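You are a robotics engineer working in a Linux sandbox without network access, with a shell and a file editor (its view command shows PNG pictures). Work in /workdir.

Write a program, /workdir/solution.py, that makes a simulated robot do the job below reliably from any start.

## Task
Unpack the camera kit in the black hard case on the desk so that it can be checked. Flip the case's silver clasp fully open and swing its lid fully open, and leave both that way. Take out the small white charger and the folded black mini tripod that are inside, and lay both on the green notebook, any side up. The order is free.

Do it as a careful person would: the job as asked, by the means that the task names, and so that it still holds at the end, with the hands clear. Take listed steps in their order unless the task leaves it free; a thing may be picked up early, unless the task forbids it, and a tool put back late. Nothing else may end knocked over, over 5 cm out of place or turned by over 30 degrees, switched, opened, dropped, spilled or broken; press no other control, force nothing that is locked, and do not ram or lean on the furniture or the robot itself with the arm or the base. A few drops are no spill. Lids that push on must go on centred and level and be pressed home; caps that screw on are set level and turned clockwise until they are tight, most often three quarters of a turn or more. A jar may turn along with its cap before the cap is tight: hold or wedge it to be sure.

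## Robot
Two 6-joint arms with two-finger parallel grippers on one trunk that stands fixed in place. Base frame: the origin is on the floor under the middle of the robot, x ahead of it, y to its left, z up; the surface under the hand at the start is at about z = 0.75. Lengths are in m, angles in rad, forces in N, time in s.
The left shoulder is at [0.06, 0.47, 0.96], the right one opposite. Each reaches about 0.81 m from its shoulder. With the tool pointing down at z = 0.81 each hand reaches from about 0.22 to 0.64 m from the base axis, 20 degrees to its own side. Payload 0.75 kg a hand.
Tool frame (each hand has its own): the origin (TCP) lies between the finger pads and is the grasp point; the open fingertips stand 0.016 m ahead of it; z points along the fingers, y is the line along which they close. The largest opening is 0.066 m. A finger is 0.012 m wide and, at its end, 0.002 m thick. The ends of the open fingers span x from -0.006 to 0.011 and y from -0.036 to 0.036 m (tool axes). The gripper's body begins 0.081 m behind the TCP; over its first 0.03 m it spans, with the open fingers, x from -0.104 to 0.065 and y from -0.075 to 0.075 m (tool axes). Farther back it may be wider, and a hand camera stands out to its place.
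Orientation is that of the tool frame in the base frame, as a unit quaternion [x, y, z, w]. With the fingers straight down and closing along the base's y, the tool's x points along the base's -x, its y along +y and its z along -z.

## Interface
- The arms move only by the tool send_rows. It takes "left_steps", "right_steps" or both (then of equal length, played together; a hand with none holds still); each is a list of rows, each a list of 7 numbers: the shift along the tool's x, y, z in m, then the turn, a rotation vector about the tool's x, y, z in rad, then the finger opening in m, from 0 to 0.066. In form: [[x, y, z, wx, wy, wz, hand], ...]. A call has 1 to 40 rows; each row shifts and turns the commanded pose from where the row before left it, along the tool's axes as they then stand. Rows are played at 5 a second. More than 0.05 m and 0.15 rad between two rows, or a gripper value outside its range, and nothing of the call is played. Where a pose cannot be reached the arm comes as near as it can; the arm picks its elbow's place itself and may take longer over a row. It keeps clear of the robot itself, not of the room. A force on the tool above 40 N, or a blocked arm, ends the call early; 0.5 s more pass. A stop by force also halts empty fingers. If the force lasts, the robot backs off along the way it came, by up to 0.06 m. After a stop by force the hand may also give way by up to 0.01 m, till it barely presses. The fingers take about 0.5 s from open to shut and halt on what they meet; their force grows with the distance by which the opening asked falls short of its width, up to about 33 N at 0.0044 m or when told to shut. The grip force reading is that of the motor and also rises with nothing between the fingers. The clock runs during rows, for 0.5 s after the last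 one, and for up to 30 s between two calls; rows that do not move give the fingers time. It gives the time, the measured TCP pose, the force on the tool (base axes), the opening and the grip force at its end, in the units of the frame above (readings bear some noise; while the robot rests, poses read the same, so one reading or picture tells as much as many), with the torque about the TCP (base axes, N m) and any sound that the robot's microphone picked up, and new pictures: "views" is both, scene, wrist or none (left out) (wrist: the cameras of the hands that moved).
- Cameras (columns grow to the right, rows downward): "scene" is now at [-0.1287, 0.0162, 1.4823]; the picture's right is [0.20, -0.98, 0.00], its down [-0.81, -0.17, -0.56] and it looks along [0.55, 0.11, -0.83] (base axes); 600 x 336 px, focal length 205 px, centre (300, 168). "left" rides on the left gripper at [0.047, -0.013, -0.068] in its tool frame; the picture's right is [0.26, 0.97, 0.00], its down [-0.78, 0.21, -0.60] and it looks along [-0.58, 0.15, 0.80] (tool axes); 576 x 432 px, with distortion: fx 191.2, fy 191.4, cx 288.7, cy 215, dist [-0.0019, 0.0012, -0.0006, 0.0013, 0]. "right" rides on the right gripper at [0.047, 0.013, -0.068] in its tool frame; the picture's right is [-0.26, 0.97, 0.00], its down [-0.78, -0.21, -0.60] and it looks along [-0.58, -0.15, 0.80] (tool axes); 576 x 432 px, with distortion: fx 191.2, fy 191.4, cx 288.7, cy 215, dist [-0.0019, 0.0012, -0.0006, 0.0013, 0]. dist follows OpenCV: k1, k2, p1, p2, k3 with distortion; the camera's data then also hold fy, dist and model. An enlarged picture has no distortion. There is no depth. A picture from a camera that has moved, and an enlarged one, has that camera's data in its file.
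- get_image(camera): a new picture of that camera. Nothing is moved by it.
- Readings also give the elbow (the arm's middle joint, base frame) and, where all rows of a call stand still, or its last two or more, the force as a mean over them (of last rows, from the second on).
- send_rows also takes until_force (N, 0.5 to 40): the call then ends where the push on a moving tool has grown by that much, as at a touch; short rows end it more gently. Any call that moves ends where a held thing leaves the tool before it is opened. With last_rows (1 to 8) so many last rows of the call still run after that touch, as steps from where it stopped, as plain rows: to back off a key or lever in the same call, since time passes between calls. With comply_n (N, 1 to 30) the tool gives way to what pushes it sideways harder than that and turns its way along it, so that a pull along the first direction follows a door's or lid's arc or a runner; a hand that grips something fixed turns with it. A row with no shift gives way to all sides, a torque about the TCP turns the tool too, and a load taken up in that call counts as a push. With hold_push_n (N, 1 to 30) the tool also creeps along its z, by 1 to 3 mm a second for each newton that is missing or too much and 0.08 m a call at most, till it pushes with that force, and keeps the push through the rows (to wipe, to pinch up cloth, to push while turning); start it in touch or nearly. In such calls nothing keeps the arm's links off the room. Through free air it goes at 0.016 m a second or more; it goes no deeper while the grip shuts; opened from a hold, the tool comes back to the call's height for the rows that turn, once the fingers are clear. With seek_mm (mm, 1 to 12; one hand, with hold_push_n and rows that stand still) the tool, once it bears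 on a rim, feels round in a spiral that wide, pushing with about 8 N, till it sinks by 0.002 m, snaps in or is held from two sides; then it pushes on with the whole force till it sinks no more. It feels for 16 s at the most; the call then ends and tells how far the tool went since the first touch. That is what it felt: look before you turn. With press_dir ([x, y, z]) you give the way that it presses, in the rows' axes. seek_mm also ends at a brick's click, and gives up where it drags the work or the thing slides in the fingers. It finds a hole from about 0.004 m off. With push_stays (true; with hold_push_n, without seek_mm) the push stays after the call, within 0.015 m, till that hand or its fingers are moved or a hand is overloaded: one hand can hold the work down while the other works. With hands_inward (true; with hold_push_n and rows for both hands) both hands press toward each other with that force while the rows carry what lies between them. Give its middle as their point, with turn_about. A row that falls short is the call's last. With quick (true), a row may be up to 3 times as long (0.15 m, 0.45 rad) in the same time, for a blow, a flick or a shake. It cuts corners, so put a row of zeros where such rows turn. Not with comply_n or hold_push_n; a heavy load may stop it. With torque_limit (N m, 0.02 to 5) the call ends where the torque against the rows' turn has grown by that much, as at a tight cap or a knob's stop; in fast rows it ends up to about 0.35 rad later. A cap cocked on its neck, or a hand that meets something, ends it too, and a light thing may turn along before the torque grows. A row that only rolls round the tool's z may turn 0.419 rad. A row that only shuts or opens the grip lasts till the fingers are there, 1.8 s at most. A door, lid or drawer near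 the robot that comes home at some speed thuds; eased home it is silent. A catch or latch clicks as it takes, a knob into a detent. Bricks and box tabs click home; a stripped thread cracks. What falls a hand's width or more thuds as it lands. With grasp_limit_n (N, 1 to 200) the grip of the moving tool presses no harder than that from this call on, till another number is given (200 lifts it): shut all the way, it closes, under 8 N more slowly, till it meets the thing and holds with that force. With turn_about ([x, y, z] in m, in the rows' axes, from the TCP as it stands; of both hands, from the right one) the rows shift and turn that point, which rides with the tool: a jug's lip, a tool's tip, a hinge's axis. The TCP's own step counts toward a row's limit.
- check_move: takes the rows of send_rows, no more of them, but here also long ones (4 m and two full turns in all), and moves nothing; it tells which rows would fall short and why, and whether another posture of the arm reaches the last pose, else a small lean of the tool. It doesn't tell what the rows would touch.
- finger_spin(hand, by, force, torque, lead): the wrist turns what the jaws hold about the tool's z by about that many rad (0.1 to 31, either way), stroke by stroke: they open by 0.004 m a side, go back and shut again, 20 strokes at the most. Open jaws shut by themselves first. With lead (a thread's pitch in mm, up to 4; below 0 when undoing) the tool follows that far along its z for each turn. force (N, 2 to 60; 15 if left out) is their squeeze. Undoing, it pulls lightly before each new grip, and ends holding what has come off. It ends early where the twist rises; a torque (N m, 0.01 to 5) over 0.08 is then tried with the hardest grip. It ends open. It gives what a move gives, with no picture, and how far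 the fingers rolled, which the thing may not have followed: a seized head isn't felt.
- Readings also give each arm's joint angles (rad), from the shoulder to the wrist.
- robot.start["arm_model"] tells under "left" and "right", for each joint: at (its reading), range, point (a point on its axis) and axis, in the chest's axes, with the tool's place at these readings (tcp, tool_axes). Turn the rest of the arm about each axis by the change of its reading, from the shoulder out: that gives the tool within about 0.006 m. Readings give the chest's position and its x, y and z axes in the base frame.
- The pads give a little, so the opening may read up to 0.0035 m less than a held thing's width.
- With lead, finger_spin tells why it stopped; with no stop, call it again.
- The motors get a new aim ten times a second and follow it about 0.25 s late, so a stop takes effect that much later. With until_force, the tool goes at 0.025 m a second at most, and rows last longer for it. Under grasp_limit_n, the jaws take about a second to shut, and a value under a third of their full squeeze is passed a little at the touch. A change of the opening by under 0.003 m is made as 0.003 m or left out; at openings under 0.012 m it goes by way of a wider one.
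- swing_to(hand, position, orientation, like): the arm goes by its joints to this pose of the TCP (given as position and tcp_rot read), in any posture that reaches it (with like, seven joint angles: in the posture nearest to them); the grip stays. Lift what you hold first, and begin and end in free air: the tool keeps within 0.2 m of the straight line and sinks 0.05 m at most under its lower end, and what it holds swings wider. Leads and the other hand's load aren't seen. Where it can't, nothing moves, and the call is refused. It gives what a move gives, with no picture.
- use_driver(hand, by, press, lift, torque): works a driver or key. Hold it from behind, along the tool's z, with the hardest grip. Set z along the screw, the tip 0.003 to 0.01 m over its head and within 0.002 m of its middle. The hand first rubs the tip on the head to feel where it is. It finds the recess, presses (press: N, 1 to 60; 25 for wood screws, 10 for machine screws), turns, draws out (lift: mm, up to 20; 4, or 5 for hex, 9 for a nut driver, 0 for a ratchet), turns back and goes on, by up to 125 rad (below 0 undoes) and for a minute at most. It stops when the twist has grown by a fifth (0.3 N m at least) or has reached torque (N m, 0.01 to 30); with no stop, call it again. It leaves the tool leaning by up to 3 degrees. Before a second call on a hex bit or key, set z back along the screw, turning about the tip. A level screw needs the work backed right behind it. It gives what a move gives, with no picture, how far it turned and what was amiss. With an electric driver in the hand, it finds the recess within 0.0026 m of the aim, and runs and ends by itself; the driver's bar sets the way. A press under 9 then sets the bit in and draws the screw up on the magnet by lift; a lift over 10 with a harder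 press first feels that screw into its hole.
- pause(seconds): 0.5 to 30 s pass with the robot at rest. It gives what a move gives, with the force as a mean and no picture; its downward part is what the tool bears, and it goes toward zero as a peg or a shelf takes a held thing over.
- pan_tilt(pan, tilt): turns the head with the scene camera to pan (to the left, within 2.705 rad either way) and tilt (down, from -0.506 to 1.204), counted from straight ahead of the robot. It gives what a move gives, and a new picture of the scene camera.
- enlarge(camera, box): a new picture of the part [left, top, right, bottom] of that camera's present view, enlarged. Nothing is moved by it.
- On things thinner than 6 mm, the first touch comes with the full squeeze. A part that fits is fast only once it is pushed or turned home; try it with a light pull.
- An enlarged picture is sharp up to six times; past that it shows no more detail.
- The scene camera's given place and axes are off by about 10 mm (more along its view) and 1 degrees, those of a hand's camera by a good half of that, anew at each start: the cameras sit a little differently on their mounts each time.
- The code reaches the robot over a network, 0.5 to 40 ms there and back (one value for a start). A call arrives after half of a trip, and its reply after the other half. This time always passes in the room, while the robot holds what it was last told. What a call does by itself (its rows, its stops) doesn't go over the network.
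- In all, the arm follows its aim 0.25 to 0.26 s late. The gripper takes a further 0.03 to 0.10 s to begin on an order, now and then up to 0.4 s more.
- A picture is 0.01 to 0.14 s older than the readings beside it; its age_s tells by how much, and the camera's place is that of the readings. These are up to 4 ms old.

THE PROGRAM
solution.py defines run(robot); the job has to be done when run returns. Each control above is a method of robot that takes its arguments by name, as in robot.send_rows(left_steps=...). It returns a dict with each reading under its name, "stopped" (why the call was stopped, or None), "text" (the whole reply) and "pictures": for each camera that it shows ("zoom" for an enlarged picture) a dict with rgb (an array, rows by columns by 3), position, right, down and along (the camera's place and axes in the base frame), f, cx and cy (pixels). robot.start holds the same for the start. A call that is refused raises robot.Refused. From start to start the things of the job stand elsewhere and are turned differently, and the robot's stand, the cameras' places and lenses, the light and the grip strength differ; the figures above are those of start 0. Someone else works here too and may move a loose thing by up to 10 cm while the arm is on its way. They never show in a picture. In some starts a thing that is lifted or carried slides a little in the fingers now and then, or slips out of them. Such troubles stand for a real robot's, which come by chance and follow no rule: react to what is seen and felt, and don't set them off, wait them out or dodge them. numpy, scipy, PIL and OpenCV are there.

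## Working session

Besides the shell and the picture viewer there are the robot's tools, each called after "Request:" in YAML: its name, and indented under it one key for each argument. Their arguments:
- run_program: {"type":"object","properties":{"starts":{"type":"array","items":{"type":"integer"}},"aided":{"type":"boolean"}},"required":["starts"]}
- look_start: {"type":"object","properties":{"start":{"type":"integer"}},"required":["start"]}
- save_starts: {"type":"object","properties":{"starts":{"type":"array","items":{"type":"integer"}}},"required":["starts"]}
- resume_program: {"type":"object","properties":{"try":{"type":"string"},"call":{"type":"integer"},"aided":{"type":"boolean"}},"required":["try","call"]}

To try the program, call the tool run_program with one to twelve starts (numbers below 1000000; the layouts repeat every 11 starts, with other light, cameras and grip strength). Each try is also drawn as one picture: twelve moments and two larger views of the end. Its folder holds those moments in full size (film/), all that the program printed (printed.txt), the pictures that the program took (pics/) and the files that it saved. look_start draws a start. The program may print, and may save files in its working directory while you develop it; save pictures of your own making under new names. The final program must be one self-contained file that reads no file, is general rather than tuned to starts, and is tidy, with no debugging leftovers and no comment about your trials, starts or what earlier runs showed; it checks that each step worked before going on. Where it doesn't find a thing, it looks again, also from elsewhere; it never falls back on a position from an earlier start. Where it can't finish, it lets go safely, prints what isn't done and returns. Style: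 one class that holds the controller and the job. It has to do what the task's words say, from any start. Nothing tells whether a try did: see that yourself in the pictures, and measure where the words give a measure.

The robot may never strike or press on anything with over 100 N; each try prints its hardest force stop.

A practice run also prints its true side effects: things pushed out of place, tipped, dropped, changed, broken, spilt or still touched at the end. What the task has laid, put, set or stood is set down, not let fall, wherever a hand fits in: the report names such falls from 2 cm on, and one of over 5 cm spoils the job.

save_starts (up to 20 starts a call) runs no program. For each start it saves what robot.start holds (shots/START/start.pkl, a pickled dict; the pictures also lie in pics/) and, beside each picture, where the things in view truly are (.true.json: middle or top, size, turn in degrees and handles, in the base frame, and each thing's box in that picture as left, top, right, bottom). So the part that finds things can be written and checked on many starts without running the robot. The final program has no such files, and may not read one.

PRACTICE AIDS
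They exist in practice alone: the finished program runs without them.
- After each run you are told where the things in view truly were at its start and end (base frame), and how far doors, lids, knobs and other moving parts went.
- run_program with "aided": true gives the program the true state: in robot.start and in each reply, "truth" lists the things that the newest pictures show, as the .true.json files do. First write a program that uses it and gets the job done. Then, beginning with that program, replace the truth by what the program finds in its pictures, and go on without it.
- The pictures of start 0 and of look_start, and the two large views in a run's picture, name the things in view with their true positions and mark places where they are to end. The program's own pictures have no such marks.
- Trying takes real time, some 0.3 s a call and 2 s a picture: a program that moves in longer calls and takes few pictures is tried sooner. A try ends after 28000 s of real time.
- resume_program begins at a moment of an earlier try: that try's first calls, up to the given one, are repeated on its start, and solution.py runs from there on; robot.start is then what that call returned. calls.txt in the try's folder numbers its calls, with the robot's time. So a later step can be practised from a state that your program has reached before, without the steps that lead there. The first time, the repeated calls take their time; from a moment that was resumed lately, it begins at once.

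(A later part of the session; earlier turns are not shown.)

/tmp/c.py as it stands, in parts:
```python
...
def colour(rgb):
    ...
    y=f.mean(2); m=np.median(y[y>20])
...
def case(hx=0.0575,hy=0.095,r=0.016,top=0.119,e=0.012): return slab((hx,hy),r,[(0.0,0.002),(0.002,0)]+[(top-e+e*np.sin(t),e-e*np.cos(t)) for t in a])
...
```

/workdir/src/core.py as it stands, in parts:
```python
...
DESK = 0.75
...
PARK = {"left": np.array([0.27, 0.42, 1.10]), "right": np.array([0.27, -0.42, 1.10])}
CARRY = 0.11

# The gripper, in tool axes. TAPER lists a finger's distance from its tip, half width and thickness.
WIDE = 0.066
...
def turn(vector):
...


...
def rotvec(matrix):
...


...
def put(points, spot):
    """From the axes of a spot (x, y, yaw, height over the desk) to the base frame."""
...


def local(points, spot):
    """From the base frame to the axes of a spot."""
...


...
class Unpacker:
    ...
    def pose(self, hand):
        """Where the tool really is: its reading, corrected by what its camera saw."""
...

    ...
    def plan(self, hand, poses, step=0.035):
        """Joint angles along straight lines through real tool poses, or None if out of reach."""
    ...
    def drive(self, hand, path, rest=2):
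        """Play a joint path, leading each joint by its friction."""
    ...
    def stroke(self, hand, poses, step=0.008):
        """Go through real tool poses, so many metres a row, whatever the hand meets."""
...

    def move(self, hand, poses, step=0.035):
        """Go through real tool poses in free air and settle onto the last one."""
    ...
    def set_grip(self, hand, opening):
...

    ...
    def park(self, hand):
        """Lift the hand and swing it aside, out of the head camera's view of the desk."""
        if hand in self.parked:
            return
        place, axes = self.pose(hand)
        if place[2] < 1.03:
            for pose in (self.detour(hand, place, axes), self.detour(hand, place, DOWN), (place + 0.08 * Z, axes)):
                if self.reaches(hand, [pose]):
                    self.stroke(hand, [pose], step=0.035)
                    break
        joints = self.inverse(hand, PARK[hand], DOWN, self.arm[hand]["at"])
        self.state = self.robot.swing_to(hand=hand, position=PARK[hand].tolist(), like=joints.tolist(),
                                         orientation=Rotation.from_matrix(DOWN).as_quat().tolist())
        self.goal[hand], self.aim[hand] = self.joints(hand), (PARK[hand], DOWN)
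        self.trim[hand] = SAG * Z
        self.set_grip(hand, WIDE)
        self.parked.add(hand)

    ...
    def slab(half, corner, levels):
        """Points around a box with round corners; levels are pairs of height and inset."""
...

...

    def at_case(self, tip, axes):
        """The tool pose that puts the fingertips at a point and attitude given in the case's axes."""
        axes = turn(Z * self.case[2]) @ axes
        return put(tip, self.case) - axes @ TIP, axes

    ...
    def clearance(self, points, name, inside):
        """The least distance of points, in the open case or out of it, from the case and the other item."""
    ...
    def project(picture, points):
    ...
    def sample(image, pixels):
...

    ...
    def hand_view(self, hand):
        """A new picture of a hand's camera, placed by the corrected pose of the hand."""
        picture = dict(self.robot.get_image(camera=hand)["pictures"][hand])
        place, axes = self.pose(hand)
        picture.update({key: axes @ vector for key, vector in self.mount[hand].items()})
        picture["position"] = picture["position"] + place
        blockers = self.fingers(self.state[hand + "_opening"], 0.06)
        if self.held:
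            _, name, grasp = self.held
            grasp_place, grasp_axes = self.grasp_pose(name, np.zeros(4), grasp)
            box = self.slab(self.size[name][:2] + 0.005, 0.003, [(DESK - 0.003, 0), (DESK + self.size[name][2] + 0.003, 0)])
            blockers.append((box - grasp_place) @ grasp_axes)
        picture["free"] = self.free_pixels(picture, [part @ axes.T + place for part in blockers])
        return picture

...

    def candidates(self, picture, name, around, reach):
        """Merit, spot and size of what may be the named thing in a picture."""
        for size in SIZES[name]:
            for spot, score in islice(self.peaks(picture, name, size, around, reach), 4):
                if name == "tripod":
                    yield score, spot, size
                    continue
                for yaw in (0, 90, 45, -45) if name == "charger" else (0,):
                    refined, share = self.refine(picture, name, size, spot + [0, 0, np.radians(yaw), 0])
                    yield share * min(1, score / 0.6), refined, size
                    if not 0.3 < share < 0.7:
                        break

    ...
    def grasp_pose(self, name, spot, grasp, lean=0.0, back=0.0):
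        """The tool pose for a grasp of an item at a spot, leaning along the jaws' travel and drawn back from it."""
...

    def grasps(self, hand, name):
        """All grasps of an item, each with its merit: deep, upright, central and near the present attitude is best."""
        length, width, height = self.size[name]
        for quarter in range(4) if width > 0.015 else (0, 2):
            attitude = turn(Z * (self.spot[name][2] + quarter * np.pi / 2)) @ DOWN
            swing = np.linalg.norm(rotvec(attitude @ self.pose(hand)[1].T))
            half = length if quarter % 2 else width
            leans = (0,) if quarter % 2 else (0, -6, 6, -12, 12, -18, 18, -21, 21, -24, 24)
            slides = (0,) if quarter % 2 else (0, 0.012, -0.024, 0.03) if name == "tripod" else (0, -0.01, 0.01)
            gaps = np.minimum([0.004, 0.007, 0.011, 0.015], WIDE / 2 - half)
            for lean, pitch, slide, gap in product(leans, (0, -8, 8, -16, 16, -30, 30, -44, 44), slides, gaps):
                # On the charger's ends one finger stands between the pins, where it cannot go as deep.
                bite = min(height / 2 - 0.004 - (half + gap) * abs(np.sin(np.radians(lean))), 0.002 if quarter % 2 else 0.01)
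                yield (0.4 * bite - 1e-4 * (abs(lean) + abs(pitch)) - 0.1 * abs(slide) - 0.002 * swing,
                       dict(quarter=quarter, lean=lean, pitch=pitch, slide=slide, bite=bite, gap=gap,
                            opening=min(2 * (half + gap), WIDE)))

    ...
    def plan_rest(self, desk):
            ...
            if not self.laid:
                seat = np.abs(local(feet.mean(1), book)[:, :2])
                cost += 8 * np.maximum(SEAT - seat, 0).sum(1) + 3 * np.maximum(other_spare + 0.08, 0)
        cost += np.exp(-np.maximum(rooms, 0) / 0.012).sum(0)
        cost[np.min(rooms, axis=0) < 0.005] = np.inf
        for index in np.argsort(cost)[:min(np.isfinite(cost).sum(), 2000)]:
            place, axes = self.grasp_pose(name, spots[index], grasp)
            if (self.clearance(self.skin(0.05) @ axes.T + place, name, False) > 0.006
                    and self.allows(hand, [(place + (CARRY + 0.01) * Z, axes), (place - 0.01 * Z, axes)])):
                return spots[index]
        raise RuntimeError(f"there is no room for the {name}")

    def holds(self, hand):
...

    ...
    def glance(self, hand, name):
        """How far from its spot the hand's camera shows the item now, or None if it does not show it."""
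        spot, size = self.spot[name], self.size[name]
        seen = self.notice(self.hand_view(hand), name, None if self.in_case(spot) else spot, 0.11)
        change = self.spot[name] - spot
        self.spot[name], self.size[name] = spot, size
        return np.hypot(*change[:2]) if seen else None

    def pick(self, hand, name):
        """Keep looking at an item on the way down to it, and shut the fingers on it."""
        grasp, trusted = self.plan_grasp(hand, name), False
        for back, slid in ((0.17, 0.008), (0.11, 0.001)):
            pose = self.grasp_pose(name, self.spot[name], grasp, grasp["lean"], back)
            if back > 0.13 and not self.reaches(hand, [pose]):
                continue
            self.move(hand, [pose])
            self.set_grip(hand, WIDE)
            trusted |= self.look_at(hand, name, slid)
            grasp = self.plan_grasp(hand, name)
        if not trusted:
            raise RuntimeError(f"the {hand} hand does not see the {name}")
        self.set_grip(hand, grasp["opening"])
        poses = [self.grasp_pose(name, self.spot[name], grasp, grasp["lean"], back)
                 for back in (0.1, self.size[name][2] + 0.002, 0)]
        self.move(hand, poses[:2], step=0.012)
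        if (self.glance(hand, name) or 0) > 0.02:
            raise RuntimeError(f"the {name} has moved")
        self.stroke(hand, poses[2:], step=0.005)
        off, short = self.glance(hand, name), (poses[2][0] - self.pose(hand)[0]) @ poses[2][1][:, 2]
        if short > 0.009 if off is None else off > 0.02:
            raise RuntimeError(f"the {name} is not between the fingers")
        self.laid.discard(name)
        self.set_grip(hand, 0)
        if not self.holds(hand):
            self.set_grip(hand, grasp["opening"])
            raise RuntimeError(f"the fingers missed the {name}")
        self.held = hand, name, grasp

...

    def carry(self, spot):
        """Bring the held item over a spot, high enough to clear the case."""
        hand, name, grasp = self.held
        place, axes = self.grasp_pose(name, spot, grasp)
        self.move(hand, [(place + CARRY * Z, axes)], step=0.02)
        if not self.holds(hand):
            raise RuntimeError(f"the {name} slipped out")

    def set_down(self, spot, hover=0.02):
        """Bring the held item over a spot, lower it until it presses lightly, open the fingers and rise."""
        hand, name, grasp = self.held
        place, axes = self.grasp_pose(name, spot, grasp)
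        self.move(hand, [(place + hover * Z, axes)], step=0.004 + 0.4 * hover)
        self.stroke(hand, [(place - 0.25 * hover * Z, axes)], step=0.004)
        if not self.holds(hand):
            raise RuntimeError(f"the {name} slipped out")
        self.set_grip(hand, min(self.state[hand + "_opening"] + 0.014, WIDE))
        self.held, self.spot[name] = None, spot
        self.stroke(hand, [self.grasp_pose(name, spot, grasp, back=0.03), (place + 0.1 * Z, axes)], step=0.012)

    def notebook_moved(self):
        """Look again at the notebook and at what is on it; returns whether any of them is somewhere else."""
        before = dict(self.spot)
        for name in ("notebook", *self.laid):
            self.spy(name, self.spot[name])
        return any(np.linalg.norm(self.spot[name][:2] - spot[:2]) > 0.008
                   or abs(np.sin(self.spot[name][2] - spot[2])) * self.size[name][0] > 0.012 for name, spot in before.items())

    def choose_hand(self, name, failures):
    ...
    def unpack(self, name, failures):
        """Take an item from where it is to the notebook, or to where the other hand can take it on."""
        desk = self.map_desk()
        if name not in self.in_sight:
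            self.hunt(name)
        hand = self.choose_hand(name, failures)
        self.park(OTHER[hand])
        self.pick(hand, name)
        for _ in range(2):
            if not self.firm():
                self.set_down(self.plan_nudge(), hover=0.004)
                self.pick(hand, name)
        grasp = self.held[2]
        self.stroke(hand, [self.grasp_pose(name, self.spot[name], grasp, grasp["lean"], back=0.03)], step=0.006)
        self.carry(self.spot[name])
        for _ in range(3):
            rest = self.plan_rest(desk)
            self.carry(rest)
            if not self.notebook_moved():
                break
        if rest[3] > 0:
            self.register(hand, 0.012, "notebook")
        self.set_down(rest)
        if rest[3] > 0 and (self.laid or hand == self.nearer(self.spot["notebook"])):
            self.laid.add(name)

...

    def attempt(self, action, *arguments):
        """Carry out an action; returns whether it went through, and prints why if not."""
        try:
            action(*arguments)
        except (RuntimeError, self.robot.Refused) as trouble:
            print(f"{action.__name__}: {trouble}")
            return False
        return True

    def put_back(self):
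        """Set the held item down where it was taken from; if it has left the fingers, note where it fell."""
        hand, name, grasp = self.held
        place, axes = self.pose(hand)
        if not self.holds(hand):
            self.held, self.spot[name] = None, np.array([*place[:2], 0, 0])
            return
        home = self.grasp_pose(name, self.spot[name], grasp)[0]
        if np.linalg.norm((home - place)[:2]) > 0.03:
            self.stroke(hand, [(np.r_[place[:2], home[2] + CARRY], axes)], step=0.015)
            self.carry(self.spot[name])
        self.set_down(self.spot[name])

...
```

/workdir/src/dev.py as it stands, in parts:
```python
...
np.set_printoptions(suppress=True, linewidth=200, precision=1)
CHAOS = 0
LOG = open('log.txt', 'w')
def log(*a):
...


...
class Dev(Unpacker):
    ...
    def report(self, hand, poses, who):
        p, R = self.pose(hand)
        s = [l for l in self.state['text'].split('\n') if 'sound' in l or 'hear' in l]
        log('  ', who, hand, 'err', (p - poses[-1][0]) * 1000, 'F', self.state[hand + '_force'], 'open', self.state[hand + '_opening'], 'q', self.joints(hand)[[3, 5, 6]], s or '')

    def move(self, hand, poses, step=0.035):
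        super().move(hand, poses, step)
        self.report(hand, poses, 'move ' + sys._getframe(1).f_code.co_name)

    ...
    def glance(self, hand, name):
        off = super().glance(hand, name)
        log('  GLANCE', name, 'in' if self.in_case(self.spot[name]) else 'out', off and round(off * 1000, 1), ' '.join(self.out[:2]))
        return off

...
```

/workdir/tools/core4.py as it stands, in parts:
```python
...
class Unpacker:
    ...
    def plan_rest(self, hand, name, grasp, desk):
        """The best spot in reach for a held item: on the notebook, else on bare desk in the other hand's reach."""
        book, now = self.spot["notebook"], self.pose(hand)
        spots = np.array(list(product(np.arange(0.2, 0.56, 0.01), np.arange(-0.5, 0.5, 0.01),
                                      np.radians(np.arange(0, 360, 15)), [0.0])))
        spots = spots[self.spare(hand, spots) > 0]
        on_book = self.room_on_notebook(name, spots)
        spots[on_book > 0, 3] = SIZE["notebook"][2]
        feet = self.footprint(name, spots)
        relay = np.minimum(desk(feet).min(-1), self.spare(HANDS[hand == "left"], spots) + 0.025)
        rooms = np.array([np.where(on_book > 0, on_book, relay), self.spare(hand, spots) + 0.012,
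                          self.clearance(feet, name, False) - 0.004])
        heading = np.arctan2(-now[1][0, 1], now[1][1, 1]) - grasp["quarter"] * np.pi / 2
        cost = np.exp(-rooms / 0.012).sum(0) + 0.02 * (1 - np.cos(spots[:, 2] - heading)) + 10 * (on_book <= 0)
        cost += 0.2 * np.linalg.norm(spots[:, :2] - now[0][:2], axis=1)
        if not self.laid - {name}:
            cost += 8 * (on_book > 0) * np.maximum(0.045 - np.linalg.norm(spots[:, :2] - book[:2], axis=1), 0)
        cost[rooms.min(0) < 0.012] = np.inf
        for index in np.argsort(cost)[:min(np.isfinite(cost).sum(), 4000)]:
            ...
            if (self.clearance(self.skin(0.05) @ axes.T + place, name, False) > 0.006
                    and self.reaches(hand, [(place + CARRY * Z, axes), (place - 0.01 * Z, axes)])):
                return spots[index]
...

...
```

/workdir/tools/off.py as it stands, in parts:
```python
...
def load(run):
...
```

```bash
cd /workdir; python - <<'E'
p='src/core.py'; s=open(p).read()
def rep(a,b):
    global s
    assert s.count(a)==1,(s.count(a),a)
    s=s.replace(a,b)
# colour check
rep('''    def candidates(self, picture, name, around, reach):''','''    def whiteness(self, picture, size, spot):
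        """From 0 where a box at this spot is coloured in the picture to 1 where it has no colour."""
        points = put(np.array(list(product((-0.6, 0, 0.6), (-0.6, 0, 0.6), (0.5, 1)))) * size, spot)
        rgb = np.array([self.sample(layer, self.project(picture, points)) for layer in picture["rgb"].transpose(2, 0, 1)])
        return np.clip((np.median(rgb.min(0) / (rgb.max(0) + 1.0)) - 0.6) / 0.13, 0, 1)

    def candidates(self, picture, name, around, reach):''')
rep('''                    yield share * min(1, score / 0.6), refined, size
''','''                    colour = self.whiteness(picture, size, refined) if name == "charger" else 1
                    yield share * min(1, score / 0.6) * colour, refined, size
''')
# load
rep('''        if self.held:
            _, name, grasp = self.held
            grasp_place, grasp_axes = self.grasp_pose(name, np.zeros(4), grasp)
            box = self.slab(self.size[name][:2] + 0.005, 0.003, [(DESK - 0.003, 0), (DESK + self.size[name][2] + 0.003, 0)])
            blockers.append((box - grasp_place) @ grasp_axes)
''','''        if self.held:
            blockers.append(self.load())
''')
rep('''    def at_case(self, tip, axes):''','''    def load(self):
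        """Points around the held item, in tool axes."""
        _, name, grasp = self.held
        size, origin = self.size[name], np.zeros(4)
        place, axes = self.grasp_pose(name, origin, grasp)
        return (put(self.slab(size[:2] + 0.005, 0.003, [(-0.003, 0), (size[2] + 0.003, 0)]), origin) - place) @ axes

    def at_case(self, tip, axes):''')
a=s.index('    def carry(self, spot):'); b=s.index('    def set_down(')
s=s[:a]+'''    def carry(self, spot):
        """Bring the held item over a spot, no higher than it must be to clear the case and the other item."""
        hand, name, grasp = self.held
        (start, start_axes), (end, axes) = self.pose(hand), self.grasp_pose(name, np.r_[spot[:3], 0], grasp)
        start[2], swing = end[2], rotvec(axes @ start_axes.T)
        swept = np.vstack([self.load() @ (turn(part * swing) @ start_axes).T + start + part * (end - start)
                           for part in np.linspace(0, 1, 25)])
        height = next((low for low in (0.05, 0.08) if self.clearance(swept + low * Z, name, False) > 0.015), CARRY)
        self.move(hand, [(start + height * Z, start_axes)], step=0.02)
        self.move(hand, [(end + height * Z, axes)], step=0.02)
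        if not self.holds(hand):
            raise RuntimeError(f"the {name} slipped out")

'''+s[b:]
rep('''        self.carry(self.spot[name])
        for _ in range(3):
''','''        for _ in range(3):
''')
rep('''        home = self.grasp_pose(name, self.spot[name], grasp)[0]
        if np.linalg.norm((home - place)[:2]) > 0.03:
            self.stroke(hand, [(np.r_[place[:2], home[2] + CARRY], axes)], step=0.015)
            self.carry(self.spot[name])
''','''        home = self.grasp_pose(name, self.spot[name], grasp)[0]
        if np.linalg.norm((home - place)[:2]) > 0.03:
            self.carry(self.spot[name])
''')
rep('''        place, axes = self.pose(hand)
        if not self.holds(hand):
            self.held, self.spot[name] = None''','''        place = self.pose(hand)[0]
        if not self.holds(hand):
            self.held, self.spot[name] = None''')
rep('''CARRY = 0.11
''','''CARRY = 0.114  # How high over the desk an item clears the case.
''')
rep('''(place + (CARRY + 0.01) * Z, axes), (place - 0.01 * Z, axes)''','''(place + CARRY * Z, axes), (place - 0.01 * Z, axes)''')
# glance
rep('''        """How far from its spot the hand's camera shows the item now, or None if it does not show it."""''',
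'''        """Whether the hand's camera shows the item too far from its spot for the grasp; None if it does not show it."""''')
rep('''        change = self.spot[name] - spot
        self.spot[name], self.size[name] = spot, size
        return np.hypot(*change[:2]) if seen else None
''','''        change = local(put([0, 0, 0], self.spot[name]), spot)[:2] / np.maximum(0.7 * size[:2], 0.02)
        self.spot[name], self.size[name] = spot, size
        return np.linalg.norm(change) > 1 if seen else None
''')
rep('''        if (self.glance(hand, name) or 0) > 0.02:''','''        if self.glance(hand, name):''')
rep('''        off, short = self.glance(hand, name), (poses[2][0] - self.pose(hand)[0]) @ poses[2][1][:, 2]
        if short > 0.009 if off is None else off > 0.02:''','''        moved, short = self.glance(hand, name), (poses[2][0] - self.pose(hand)[0]) @ poses[2][1][:, 2]
        if moved or (moved is None and short > 0.009):''')
open(p,'w').write(s)

p='src/dev.py'; s=open(p).read()
a=s.index('    def carry(self, spot):'); b=s.index('    def attempt(')
s=s[:a]+'''    armed = None

    def carry(self, spot):
        if CHAOS and self.drops < CHAOS:
            if not hasattr(self, 'rng'):
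                self.rng = np.random.default_rng(int(self.robot.start['pictures']['scene']['rgb'].sum()))
            if self.rng.random() < 0.45:
                self.armed = int(self.rng.random() < 0.3)
        try:
            super().carry(spot)
        finally:
            self.armed = None

    def chaos(self, hand, poses, step):
        if self.armed is None:
            return
        self.armed -= 1
        if self.armed < 0:
            self.drops += 1
            path = self.plan(hand, poses, step)
            self.drive(hand, path[:self.rng.integers(0, len(path) + 1)])
            log('CHAOS drop', self.held[1], self.pose(hand)[0] * 1000)
            self.set_grip(hand, min(self.state[hand + '_opening'] + 0.008, WIDE))
            self.set_grip(hand, 0)
            raise RuntimeError('chaos drop')

'''+s[b:]
rep('''        super().move(hand, poses, step)
''','''        self.chaos(hand, poses, step)
        super().move(hand, poses, step)
''')
rep("off and round(off * 1000, 1)","off")
rep("""'open', self.state[hand + '_opening'], 'q',""","""'open', self.state[hand + '_opening'], 'z %.0f' % (p[2] * 1000 - 750), 'q',""")
open(p,'w').write(s)
E
(cat src/core.py; sed 's/^CHAOS = 0/CHAOS = 3/' src/dev.py) > solution.py; python -m pyflakes solution.py 2>&1 | head
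```

```text
python3.13: No module named pyflakes
```

Request:
run_program:
  starts: [45,38,42,48,52]
  aided: true

```text
start 45: the program ran to its end; ended at 550 s after 468 calls; force stops 0; side effects: none; picture: runs/025_start45/film.png
truly, at the start (base frame, m): hard case clasp middle [0.36, 0.047, 0.826], turned to 0.0 degrees (shut 0.0, open 100.0); hard case lid middle [0.36, 0.149, 0.849], turned to -0.0 degrees (shut 0.0, open 115.0); notebook middle [0.326, -0.221, 0.756], turned 159.0 degrees; hard case middle [0.36, 0.146, 0.789], turned 0.0 degrees
truly, at the end (base frame, m): hard case clasp middle [0.367, 0.043, 0.808], turned to 100.0 degrees (shut 0.0, open 100.0); hard case lid middle [0.381, 0.31, 0.909], turned to 115.0 degrees (shut 0.0, open 115.0); plug charger middle [0.303, -0.167, 0.775], turned -105.0 degrees; notebook middle [0.32, -0.219, 0.756], turned 161.0 degrees; folded mini tripod middle [0.324, -0.269, 0.775], turned -120.0 degrees; front tripod leg middle [0.344, -0.215, 0.783], turned to -0.0 degrees (shut 0.0, open 55.0); rear tripod leg middle [0.355, -0.221, 0.778], turned to -0.0 degrees (shut 0.0, open 55.0); lower tripod leg middle [0.346, -0.216, 0.769], turned to -0.0 degrees (shut 0.0, open 55.0); hard case middle [0.372, 0.151, 0.789], turned -3.0 degrees
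truly, parts that move: hard case clasp turns from 0 (shut) to 100 (open) degrees: 0 at the start, 0 to 100 on the way, 100 at the end; hard case lid turns from 0 (shut) to 115 (open) degrees: -0 at the start, -0 to 115 on the way, 115 at the end; cable drawer slides from 0 (shut) to 312 (open) mm: 0 at the start, 0 to 0 on the way, 0 at the end; pencil drawer slides from 0 (shut) to 312 (open) mm: 0 at the start, 0 to 0 on the way, 0 at the end; front tripod leg turns from 0 (shut) to 55 (open) degrees: -0 at the start, -0 to -0 on the way, -0 at the end; rear tripod leg turns from 0 (shut) to 55 (open) degrees: -0 at the start, -0 to -0 on the way, -0 at the end; lower tripod leg turns from 0 (shut) to 55 (open) degrees: -0 at the start, -0 to -0 on the way, -0 at the end
unpack: chaos drop
unpack: the charger has moved
unpack: chaos drop
unpack: chaos drop
done

start 38: the program ran to its end; ended at 620 s after 496 calls; force stops 0; side effects: none; picture: runs/025_start38/film.png
truly, at the start (base frame, m): hard case clasp middle [0.41, 0.047, 0.826], turned to 0.0 degrees (shut 0.0, open 100.0); hard case lid middle [0.41, 0.149, 0.849], turned to -0.0 degrees (shut 0.0, open 115.0); notebook middle [0.345, -0.189, 0.756], turned -21.0 degrees; hard case middle [0.41, 0.146, 0.789], turned 0.0 degrees
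truly, at the end (base frame, m): hard case clasp middle [0.408, 0.044, 0.808], turned to 100.0 degrees (shut 0.0, open 100.0); hard case lid middle [0.419, 0.311, 0.909], turned to 115.0 degrees (shut 0.0, open 115.0); plug charger middle [0.34, -0.136, 0.775], turned -106.0 degrees; notebook middle [0.345, -0.19, 0.756], turned -21.0 degrees; folded mini tripod middle [0.369, -0.2, 0.777], turned 31.0 degrees; lower tripod leg middle [0.318, -0.226, 0.783], turned to -0.0 degrees (shut 0.0, open 55.0); rear tripod leg middle [0.321, -0.23, 0.77], turned to -0.0 degrees (shut 0.0, open 55.0); front tripod leg middle [0.314, -0.219, 0.772], turned to 0.1 degrees (shut 0.0, open 55.0); hard case middle [0.413, 0.152, 0.789], turned -2.0 degrees
truly, parts that move: hard case clasp turns from 0 (shut) to 100 (open) degrees: 0 at the start, 0 to 100 on the way, 100 at the end; hard case lid turns from 0 (shut) to 115 (open) degrees: -0 at the start, -0 to 115 on the way, 115 at the end; cable drawer slides from 0 (shut) to 312 (open) mm: 0 at the start, 0 to 0 on the way, 0 at the end; pencil drawer slides from 0 (shut) to 312 (open) mm: 0 at the start, 0 to 0 on the way, 0 at the end; front tripod leg turns from 0 (shut) to 55 (open) degrees: -0 at the start, -0 to 0.9 on the way, 0.1 at the end; rear tripod leg turns from 0 (shut) to 55 (open) degrees: -0 at the start, -0 to 0.1 on the way, -0 at the end; lower tripod leg turns from 0 (shut) to 55 (open) degrees: -0 at the start, -0 to 0.1 on the way, -0 at the end; top desk drawer slides from 0 (shut) to 343 (open) mm: 0 at the start, 0 to 0 on the way, 0 at the end
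unpack: chaos drop
unpack: chaos drop
unpack: chaos drop
done

start 42: the program ran to its end; ended at 562 s after 462 calls; force stops 0; side effects: none; picture: runs/025_start42/film.png
truly, at the start (base frame, m): hard case clasp middle [0.36, -0.003, 0.826], turned to 0.0 degrees (shut 0.0, open 100.0); hard case lid middle [0.36, 0.099, 0.849], turned to -0.0 degrees (shut 0.0, open 115.0); notebook middle [0.3, -0.221, 0.756], turned -22.0 degrees; hard case middle [0.36, 0.096, 0.789], turned 0.0 degrees
truly, at the end (base frame, m): hard case clasp middle [0.365, -0.009, 0.808], turned to 100.0 degrees (shut 0.0, open 100.0); hard case lid middle [0.361, 0.258, 0.909], turned to 115.0 degrees (shut 0.0, open 115.0); plug charger middle [0.301, -0.173, 0.775], turned -104.0 degrees; notebook middle [0.299, -0.219, 0.756], turned -22.0 degrees; folded mini tripod middle [0.318, -0.236, 0.776], turned 32.0 degrees; lower tripod leg middle [0.267, -0.263, 0.783], turned to -0.0 degrees (shut 0.0, open 55.0); rear tripod leg middle [0.27, -0.267, 0.77], turned to -0.0 degrees (shut 0.0, open 55.0); front tripod leg middle [0.263, -0.256, 0.772], turned to 0.1 degrees (shut 0.0, open 55.0)
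truly, parts that move: hard case clasp turns from 0 (shut) to 100 (open) degrees: 0 at the start, 0 to 100 on the way, 100 at the end; hard case lid turns from 0 (shut) to 115 (open) degrees: -0 at the start, -0 to 115 on the way, 115 at the end; cable drawer slides from 0 (shut) to 312 (open) mm: 0 at the start, 0 to 0 on the way, 0 at the end; pencil drawer slides from 0 (shut) to 312 (open) mm: 0 at the start, 0 to 0 on the way, 0 at the end; front tripod leg turns from 0 (shut) to 55 (open) degrees: -0 at the start, -0 to 0.1 on the way, 0.1 at the end; rear tripod leg turns from 0 (shut) to 55 (open) degrees: -0 at the start, -0 to 0.1 on the way, -0 at the end; lower tripod leg turns from 0 (shut) to 55 (open) degrees: -0 at the start, -0 to 0.2 on the way, -0 at the end; top desk drawer slides from 0 (shut) to 343 (open) mm: 0 at the start, 0 to 0 on the way, 0 at the end
unpack: chaos drop
unpack: chaos drop
unpack: chaos drop
done

start 48: the program ran to its end; ended at 671 s after 548 calls; force stops 0; side effects: plug charger was let fall 4 cm into its place; picture: runs/025_start48/film.png
truly, at the start (base frame, m): hard case clasp middle [0.36, 0.047, 0.826], turned to 0.0 degrees (shut 0.0, open 100.0); hard case lid middle [0.36, 0.149, 0.849], turned to -0.0 degrees (shut 0.0, open 115.0); notebook middle [0.36, -0.249, 0.756], turned -139.0 degrees; hard case middle [0.36, 0.146, 0.789], turned 0.0 degrees
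truly, at the end (base frame, m): hard case clasp middle [0.362, 0.044, 0.808], turned to 100.0 degrees (shut 0.0, open 100.0); hard case lid middle [0.36, 0.311, 0.909], turned to 115.0 degrees (shut 0.0, open 115.0); plug charger middle [0.351, -0.198, 0.775], turned -44.0 degrees; notebook middle [0.36, -0.249, 0.756], turned -139.0 degrees; folded mini tripod middle [0.358, -0.299, 0.775], turned -41.0 degrees; lower tripod leg middle [0.316, -0.26, 0.783], turned to -0.0 degrees (shut 0.0, open 55.0); rear tripod leg middle [0.315, -0.262, 0.77], turned to 0.1 degrees (shut 0.0, open 55.0); front tripod leg middle [0.323, -0.252, 0.775], turned to 0.0 degrees (shut 0.0, open 55.0); hard case middle [0.361, 0.152, 0.789], turned 0.0 degrees
truly, parts that move: hard case clasp turns from 0 (shut) to 100 (open) degrees: 0 at the start, 0 to 100 on the way, 100 at the end; hard case lid turns from 0 (shut) to 115 (open) degrees: -0 at the start, -0 to 115 on the way, 115 at the end; cable drawer slides from 0 (shut) to 312 (open) mm: 0 at the start, 0 to 0 on the way, 0 at the end; pencil drawer slides from 0 (shut) to 312 (open) mm: 0 at the start, 0 to 0 on the way, 0 at the end; front tripod leg turns from 0 (shut) to 55 (open) degrees: -0 at the start, -0 to -0 on the way, 0 at the end; rear tripod leg turns from 0 (shut) to 55 (open) degrees: -0 at the start, -0 to 0.1 on the way, 0.1 at the end; lower tripod leg turns from 0 (shut) to 55 (open) degrees: -0 at the start, -0 to -0 on the way, -0 at the end
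unpack: chaos drop
unpack: the charger has moved
unpack: chaos drop
unpack: chaos drop
done

start 52: the program ran to its end; ended at 579 s after 513 calls; force stops 0; side effects: none; picture: runs/025_start52/film.png
truly, at the start (base frame, m): hard case clasp middle [0.36, -0.003, 0.826], turned to 0.0 degrees (shut 0.0, open 100.0); hard case lid middle [0.36, 0.099, 0.849], turned to -0.0 degrees (shut 0.0, open 115.0); notebook middle [0.344, -0.303, 0.756], turned 131.0 degrees; hard case middle [0.36, 0.096, 0.789], turned 0.0 degrees
truly, at the end (base frame, m): hard case clasp middle [0.365, -0.005, 0.808], turned to 100.0 degrees (shut 0.0, open 100.0); hard case lid middle [0.359, 0.262, 0.909], turned to 115.0 degrees (shut 0.0, open 115.0); plug charger middle [0.364, -0.251, 0.775], turned -134.0 degrees; notebook middle [0.344, -0.303, 0.756], turned 131.0 degrees; folded mini tripod middle [0.378, -0.297, 0.775], turned 31.0 degrees; front tripod leg middle [0.334, -0.335, 0.783], turned to -0.0 degrees (shut 0.0, open 55.0); rear tripod leg middle [0.327, -0.324, 0.778], turned to -0.0 degrees (shut 0.0, open 55.0); lower tripod leg middle [0.333, -0.333, 0.769], turned to -0.0 degrees (shut 0.0, open 55.0)
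truly, parts that move: hard case clasp turns from 0 (shut) to 100 (open) degrees: 0 at the start, 0 to 100 on the way, 100 at the end; hard case lid turns from 0 (shut) to 115 (open) degrees: -0 at the start, -0 to 115 on the way, 115 at the end; cable drawer slides from 0 (shut) to 312 (open) mm: 0 at the start, 0 to 0 on the way, 0 at the end; pencil drawer slides from 0 (shut) to 312 (open) mm: 0 at the start, 0 to 0 on the way, 0 at the end; front tripod leg turns from 0 (shut) to 55 (open) degrees: -0 at the start, -0 to -0 on the way, -0 at the end; rear tripod leg turns from 0 (shut) to 55 (open) degrees: -0 at the start, -0 to -0 on the way, -0 at the end; lower tripod leg turns from 0 (shut) to 55 (open) degrees: -0 at the start, -0 to 0.3 on the way, -0 at the end; top desk drawer slides from 0 (shut) to 343 (open) mm: 0 at the start, 0 to 0 on the way, 0 at the end
unpack: chaos drop
unpack: chaos drop
unpack: chaos drop
done
```

```bash
cd /workdir; grep "^##\|TROUBLE\|CHAOS\| rest \|^inspect\|picked\|set_down" runs/025_start48/log.txt | sed "s/.*'charger', None/   charger/; s/('otebook.*' tripod', None/ tripod/; s/('rd case.*//; s/## inspect.*'otebook', None/   nb/; s/ q \[.*//; s/ F \[.*\] open/ open/" | cut -c1-150 | sed -n '5,48p'
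```

```text
inspect ['charger', 'tripod'] case [375.  133.8  -0.2   0. ] lid 115.8 clasp 98 {}
   charger, [0.337, 0.156, 0.766], -90.0, 0),  tripod, [0.396, 0.102, 0.766], -90.0, 20), 
  picked charger 0.042 32.8 firm True
  rest left [300. -60.  90.   0.] front 0.228 book -0.131 desk 0.058 spare 0.040 0.104
   move set_down left err [ 1.2 -0.2  3.5] open 0.042 z 49
   stroke set_down left err [ 0.9 -0.3  3.3] open 0.042 z 24
   stroke set_down left err [ 0.3 -1.3 -8.6] open 0.056 z 117
inspect ['charger', 'tripod'] case [375.  133.8  -0.2   0. ] lid 115.9 clasp 98 {'charger': -0.134}
   charger, [0.288, -0.047, 0.762], -88.0, 0),  tripod, [0.396, 0.102, 0.766], -90.0, 20), 
  picked charger 0.035 33.2 firm True
  rest right [ 350. -220.  135.   13.] front 0.228 book 0.029 desk 0.000 spare -0.127 0.203
CHAOS drop charger [303.  -90.1 819.9]
TROUBLE unpack RuntimeError('chaos drop') ['unpack', 'carry', 'carry', 'move', 'chaos']
inspect ['charger', 'tripod'] case [375.1 133.8  -0.2   0. ] lid 115.9 clasp 98 {'charger': -0.107}
   charger, [0.294, -0.076, 0.762], -73.0, 0),  tripod, [0.396, 0.102, 0.766], -90.0, 20), 
TROUBLE unpack RuntimeError('the charger has moved') ['unpack', 'pick', 'pick']
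inspect ['charger', 'tripod'] case [375.1 133.9  -0.3   0. ] lid 115.9 clasp 98 {'charger': -0.142}
   charger, [0.347, -0.018, 0.762], -71.0, 0),  tripod, [0.396, 0.102, 0.766], -90.0, 20), 
  picked charger 0.035 32.8 firm False
   move set_down right err [-1.4 -2.1 -2.2] open 0.035 z 21
   stroke set_down right err [-0.2 -1.3  1.9] open 0.035 z 20
   stroke set_down right err [1.8 1.9 0.8] open 0.049 z 120
  picked charger 0.035 32.5 firm True
  rest right [ 350. -220.  135.   13.] front 0.228 book 0.029 desk 0.000 spare -0.127 0.212
CHAOS drop charger [ 355.  -163.3  827.5]
TROUBLE unpack RuntimeError('chaos drop') ['unpack', 'carry', 'carry', 'move', 'chaos']
inspect ['charger', 'tripod'] case [374.9 133.9  -0.2   0. ] lid 115.9 clasp 100 {'charger': -0.003}
   charger, [0.357, -0.166, 0.775], -55.0, 0),  tripod, [0.396, 0.102, 0.766], -90.0, 20), 
  picked tripod 0.0227 32.5 firm False
   move set_down left err [ 1.5 -0.4  2.2] open 0.0227 z 35
   stroke set_down left err [1.6 0.1 5.5] open 0.0227 z 33
   stroke set_down left err [-0.7  2.2 -4.2] open 0.0367 z 125
  picked tripod 0.0238 33.3 firm True
  rest left [280. -70.  90.   0.] front 0.228 book -0.161 desk 0.044 spare 0.037 0.139
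CHAOS drop tripod [377.1 112.4 815.1]
TROUBLE unpack RuntimeError('chaos drop') ['unpack', 'carry', 'carry', 'move', 'chaos']
inspect ['charger', 'tripod'] case [374.8 133.4  -0.3   0. ] lid 115.9 clasp 100 {'charger': -0.003}
   charger, [0.357, -0.166, 0.775], -55.0, 0),  tripod, [0.332, 0.11, 0.769], -88.0, 177), 
  picked tripod 0.0227 33.2 firm False
   move set_down left err [-0.1  1.2 -0.5] open 0.0224 z 32
   stroke set_down left err [0.1 0.3 2.3] open 0.0224 z 30
   stroke set_down left err [ 1.5 -1.8  2. ] open 0.0364 z 131
  picked tripod 0.0246 33.4 firm True
  rest left [280. -70.  90.   0.] front 0.228 book -0.161 desk 0.044 spare 0.037 0.139
```

```bash
cd /workdir; grep "^##\|TROUBLE\|CHAOS\| rest \|^inspect\|picked\|set_down\|grasp" runs/025_start48/log.txt | sed "s/.*'charger', None/   charger/; s/('otebook.*' tripod', None/ tripod/; s/('rd case.*//; s/## inspect.*'otebook', None/   nb/; s/ q \[.*//; s/ F \[.*\] open/ open/" | cut -c1-150 | tail -24
```

```text
   stroke set_down left err [-0.5 -0.6  4.3] open 0.0246 z 19
   stroke set_down left err [ 0.8 -0.7 -7.6] open 0.0386 z 112
inspect ['charger', 'tripod'] case [374.8 133.4  -0.3   0. ] lid 116.0 clasp 96 {'charger': -0.003, 'tripod': -0.167}
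   charger, [0.357, -0.166, 0.775], -55.0, 0),  tripod, [0.262, -0.08, 0.762], -88.0, 159), 
  grasp right {'quarter': 2.0, 'lean': 0.0, 'pitch': 0.0, 'slide': 0.0, 'bite': 0.0085, 'gap': 0.015, 'opening': 0.054} clear 0.0517
  grasp right {'quarter': 2.0, 'lean': 0.0, 'pitch': 0.0, 'slide': 0.0, 'bite': 0.0085, 'gap': 0.015, 'opening': 0.054} clear 0.0400
  grasp right {'quarter': 2.0, 'lean': 0.0, 'pitch': 0.0, 'slide': 0.0, 'bite': 0.0085, 'gap': 0.015, 'opening': 0.054} clear 0.0406
  picked tripod 0.0241 32.7 firm True
  rest right [ 330. -280.  135.   13.] front 0.228 book 0.027 desk 0.000 spare -0.177 0.265
   move set_down right err [-0.7 -0.9 -0.2] open 0.0241 z 53
   stroke set_down right err [1.9 0.4 5.9] open 0.0241 z 34
   stroke set_down right err [3.4 0.2 0.2] open 0.0381 z 133
inspect ['charger'] case [374.9 133.4  -0.3   0. ] lid 116.0 clasp 98 {'charger': -0.003, 'tripod': 0.024}
   charger, [0.357, -0.166, 0.775], -55.0, 0),  tripod, [0.358, -0.299, 0.775], -41.0, 159), 
  grasp right {'quarter': 2.0, 'lean': 0.0, 'pitch': 0.0, 'slide': 0.0, 'bite': 0.008, 'gap': 0.015, 'opening': 0.066} clear 0.0272
  grasp right {'quarter': 2.0, 'lean': 0.0, 'pitch': 0.0, 'slide': 0.0, 'bite': 0.008, 'gap': 0.015, 'opening': 0.066} clear 0.0362
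  grasp right {'quarter': 2.0, 'lean': 0.0, 'pitch': 0.0, 'slide': 0.0, 'bite': 0.008, 'gap': 0.015, 'opening': 0.066} clear 0.0351
  picked charger 0.035 32.4 firm True
  rest right [ 350. -220.  135.   13.] front 0.228 book 0.029 desk 0.000 spare -0.128 0.205
   move set_down right err [-1.2  0.1 -0. ] open 0.035 z 53
   stroke set_down right err [1.6 1.8 6. ] open 0.035 z 34
   stroke set_down right err [ 0.1 -0.1 -0.1] open 0.049 z 133
inspect [] case [374.9 133.4  -0.3   0. ] lid 115.9 clasp 98 {'charger': 0.025, 'tripod': 0.024}
   charger, [0.351, -0.198, 0.775], -44.0, 0),  tripod, [0.358, -0.299, 0.775], -41.0, 159), 
```

```bash
cd /workdir; cp src/core.py tools/core7.py; awk 'length>120{print FILENAME":"NR": "$0}' src/core.py; python - <<'E'
import ast,re
s=open('/workdir/src/core.py').read(); t=ast.parse(s)
names=[n.name for n in ast.walk(t) if isinstance(n,ast.FunctionDef)]+[x.id for n in t.body if isinstance(n,ast.Assign) for x in ast.walk(n.targets[0]) if isinstance(x,ast.Name)]
print([n for n in names if len(re.findall(r'\b'+n+r'\b',s))<2])
for f in ast.walk(t):
    if isinstance(f,ast.FunctionDef):
        st={n.id for n in ast.walk(f) if isinstance(n,ast.Name) and isinstance(n.ctx,ast.Store)}|{a.arg for a in f.args.args}
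        ld={n.id for n in ast.walk(f) if isinstance(n,ast.Name) and isinstance(n.ctx,ast.Load)}
        if st-ld-{'_'}: print(f.name,st-ld-{'_'})
E
```

```text
src/core.py:597:         inner, ring, outer = (cv2.boxFilter(plain.astype(np.float32), -1, (n, n), normalize=False) for n in (31, 41, 49))
src/core.py:711:         rgb = np.array([self.sample(layer, self.project(picture, points)) for layer in picture["rgb"].transpose(2, 0, 1)])
src/core.py:907:                 bite = min(height / 2 - 0.004 - (half + gap) * abs(np.sin(np.radians(lean))), 0.002 if quarter % 2 else 0.01)
src/core.py:1078:                    or abs(np.sin(self.spot[name][2] - spot[2])) * self.size[name][0] > 0.012 for name, spot in before.items())
src/core.py:1178:         """Do the steps that are undone and ready, putting off one that keeps failing, until all have had their tries."""
['__init__']
```

```bash
cd /workdir; python - <<'E'
p='src/core.py'; s=open(p).read()
def rep(a,b):
    global s
    assert s.count(a)==1,(s.count(a),a)
    s=s.replace(a,b)
rep('''        inner, ring, outer = (cv2.boxFilter(plain.astype(np.float32), -1, (n, n), normalize=False) for n in (31, 41, 49))
''','''        inner, ring, outer = (n * n * cv2.blur(plain.astype(np.float32), (n, n)) for n in (31, 41, 49))
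''')
rep('''        points = put(np.array(list(product((-0.6, 0, 0.6), (-0.6, 0, 0.6), (0.5, 1)))) * size, spot)
        rgb = np.array([self.sample(layer, self.project(picture, points)) for layer in picture["rgb"].transpose(2, 0, 1)])
''','''        points = put(np.array(list(product((-0.6, 0, 0.6), (-0.6, 0, 0.6), (0.5, 1)))) * size, spot)
        pixels = self.project(picture, points)
        rgb = np.array([self.sample(layer, pixels) for layer in np.moveaxis(picture["rgb"], 2, 0)])
''')
rep('''                # On the charger's ends one finger stands between the pins, where it cannot go as deep.
                bite = min(height / 2 - 0.004 - (half + gap) * abs(np.sin(np.radians(lean))), 0.002 if quarter % 2 else 0.01)
''','''                bite = min(height / 2 - 0.004 - (half + gap) * abs(np.sin(np.radians(lean))), deepest)
''')
rep('''            gaps = np.minimum([0.004, 0.007, 0.011, 0.015], WIDE / 2 - half)
''','''            gaps = np.minimum([0.004, 0.007, 0.011, 0.015], WIDE / 2 - half)
            # On the charger's ends one finger stands between the pins, where it cannot go as deep.
            deepest = 0.002 if quarter % 2 else 0.01
''')
rep('''        return any(np.linalg.norm(self.spot[name][:2] - spot[:2]) > 0.008
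                   or abs(np.sin(self.spot[name][2] - spot[2])) * self.size[name][0] > 0.012 for name, spot in before.items())
''','''        changes = {name: self.spot[name] - spot for name, spot in before.items()}
        return any(np.hypot(x, y) > 0.008 or abs(np.sin(yaw)) * self.size[name][0] > 0.012
                   for name, (x, y, yaw, _) in changes.items())
''')
rep('''"""Do the steps that are undone and ready, putting off one that keeps failing, until all have had their tries."""''',
'''"""Do the steps that are undone and ready, putting off one that keeps failing, until they run out of tries."""''')
rep('''        except (RuntimeError, self.robot.Refused) as trouble:''','''        except (RuntimeError, ValueError, self.robot.Refused) as trouble:''')
open(p,'w').write(s)
E
awk 'length>120{print FILENAME":"NR": "length}' src/core.py; cat src/core.py src/dev.py > solution.py; python -c "import solution" ; rm -f log.txt
```

```text
(no output)
```

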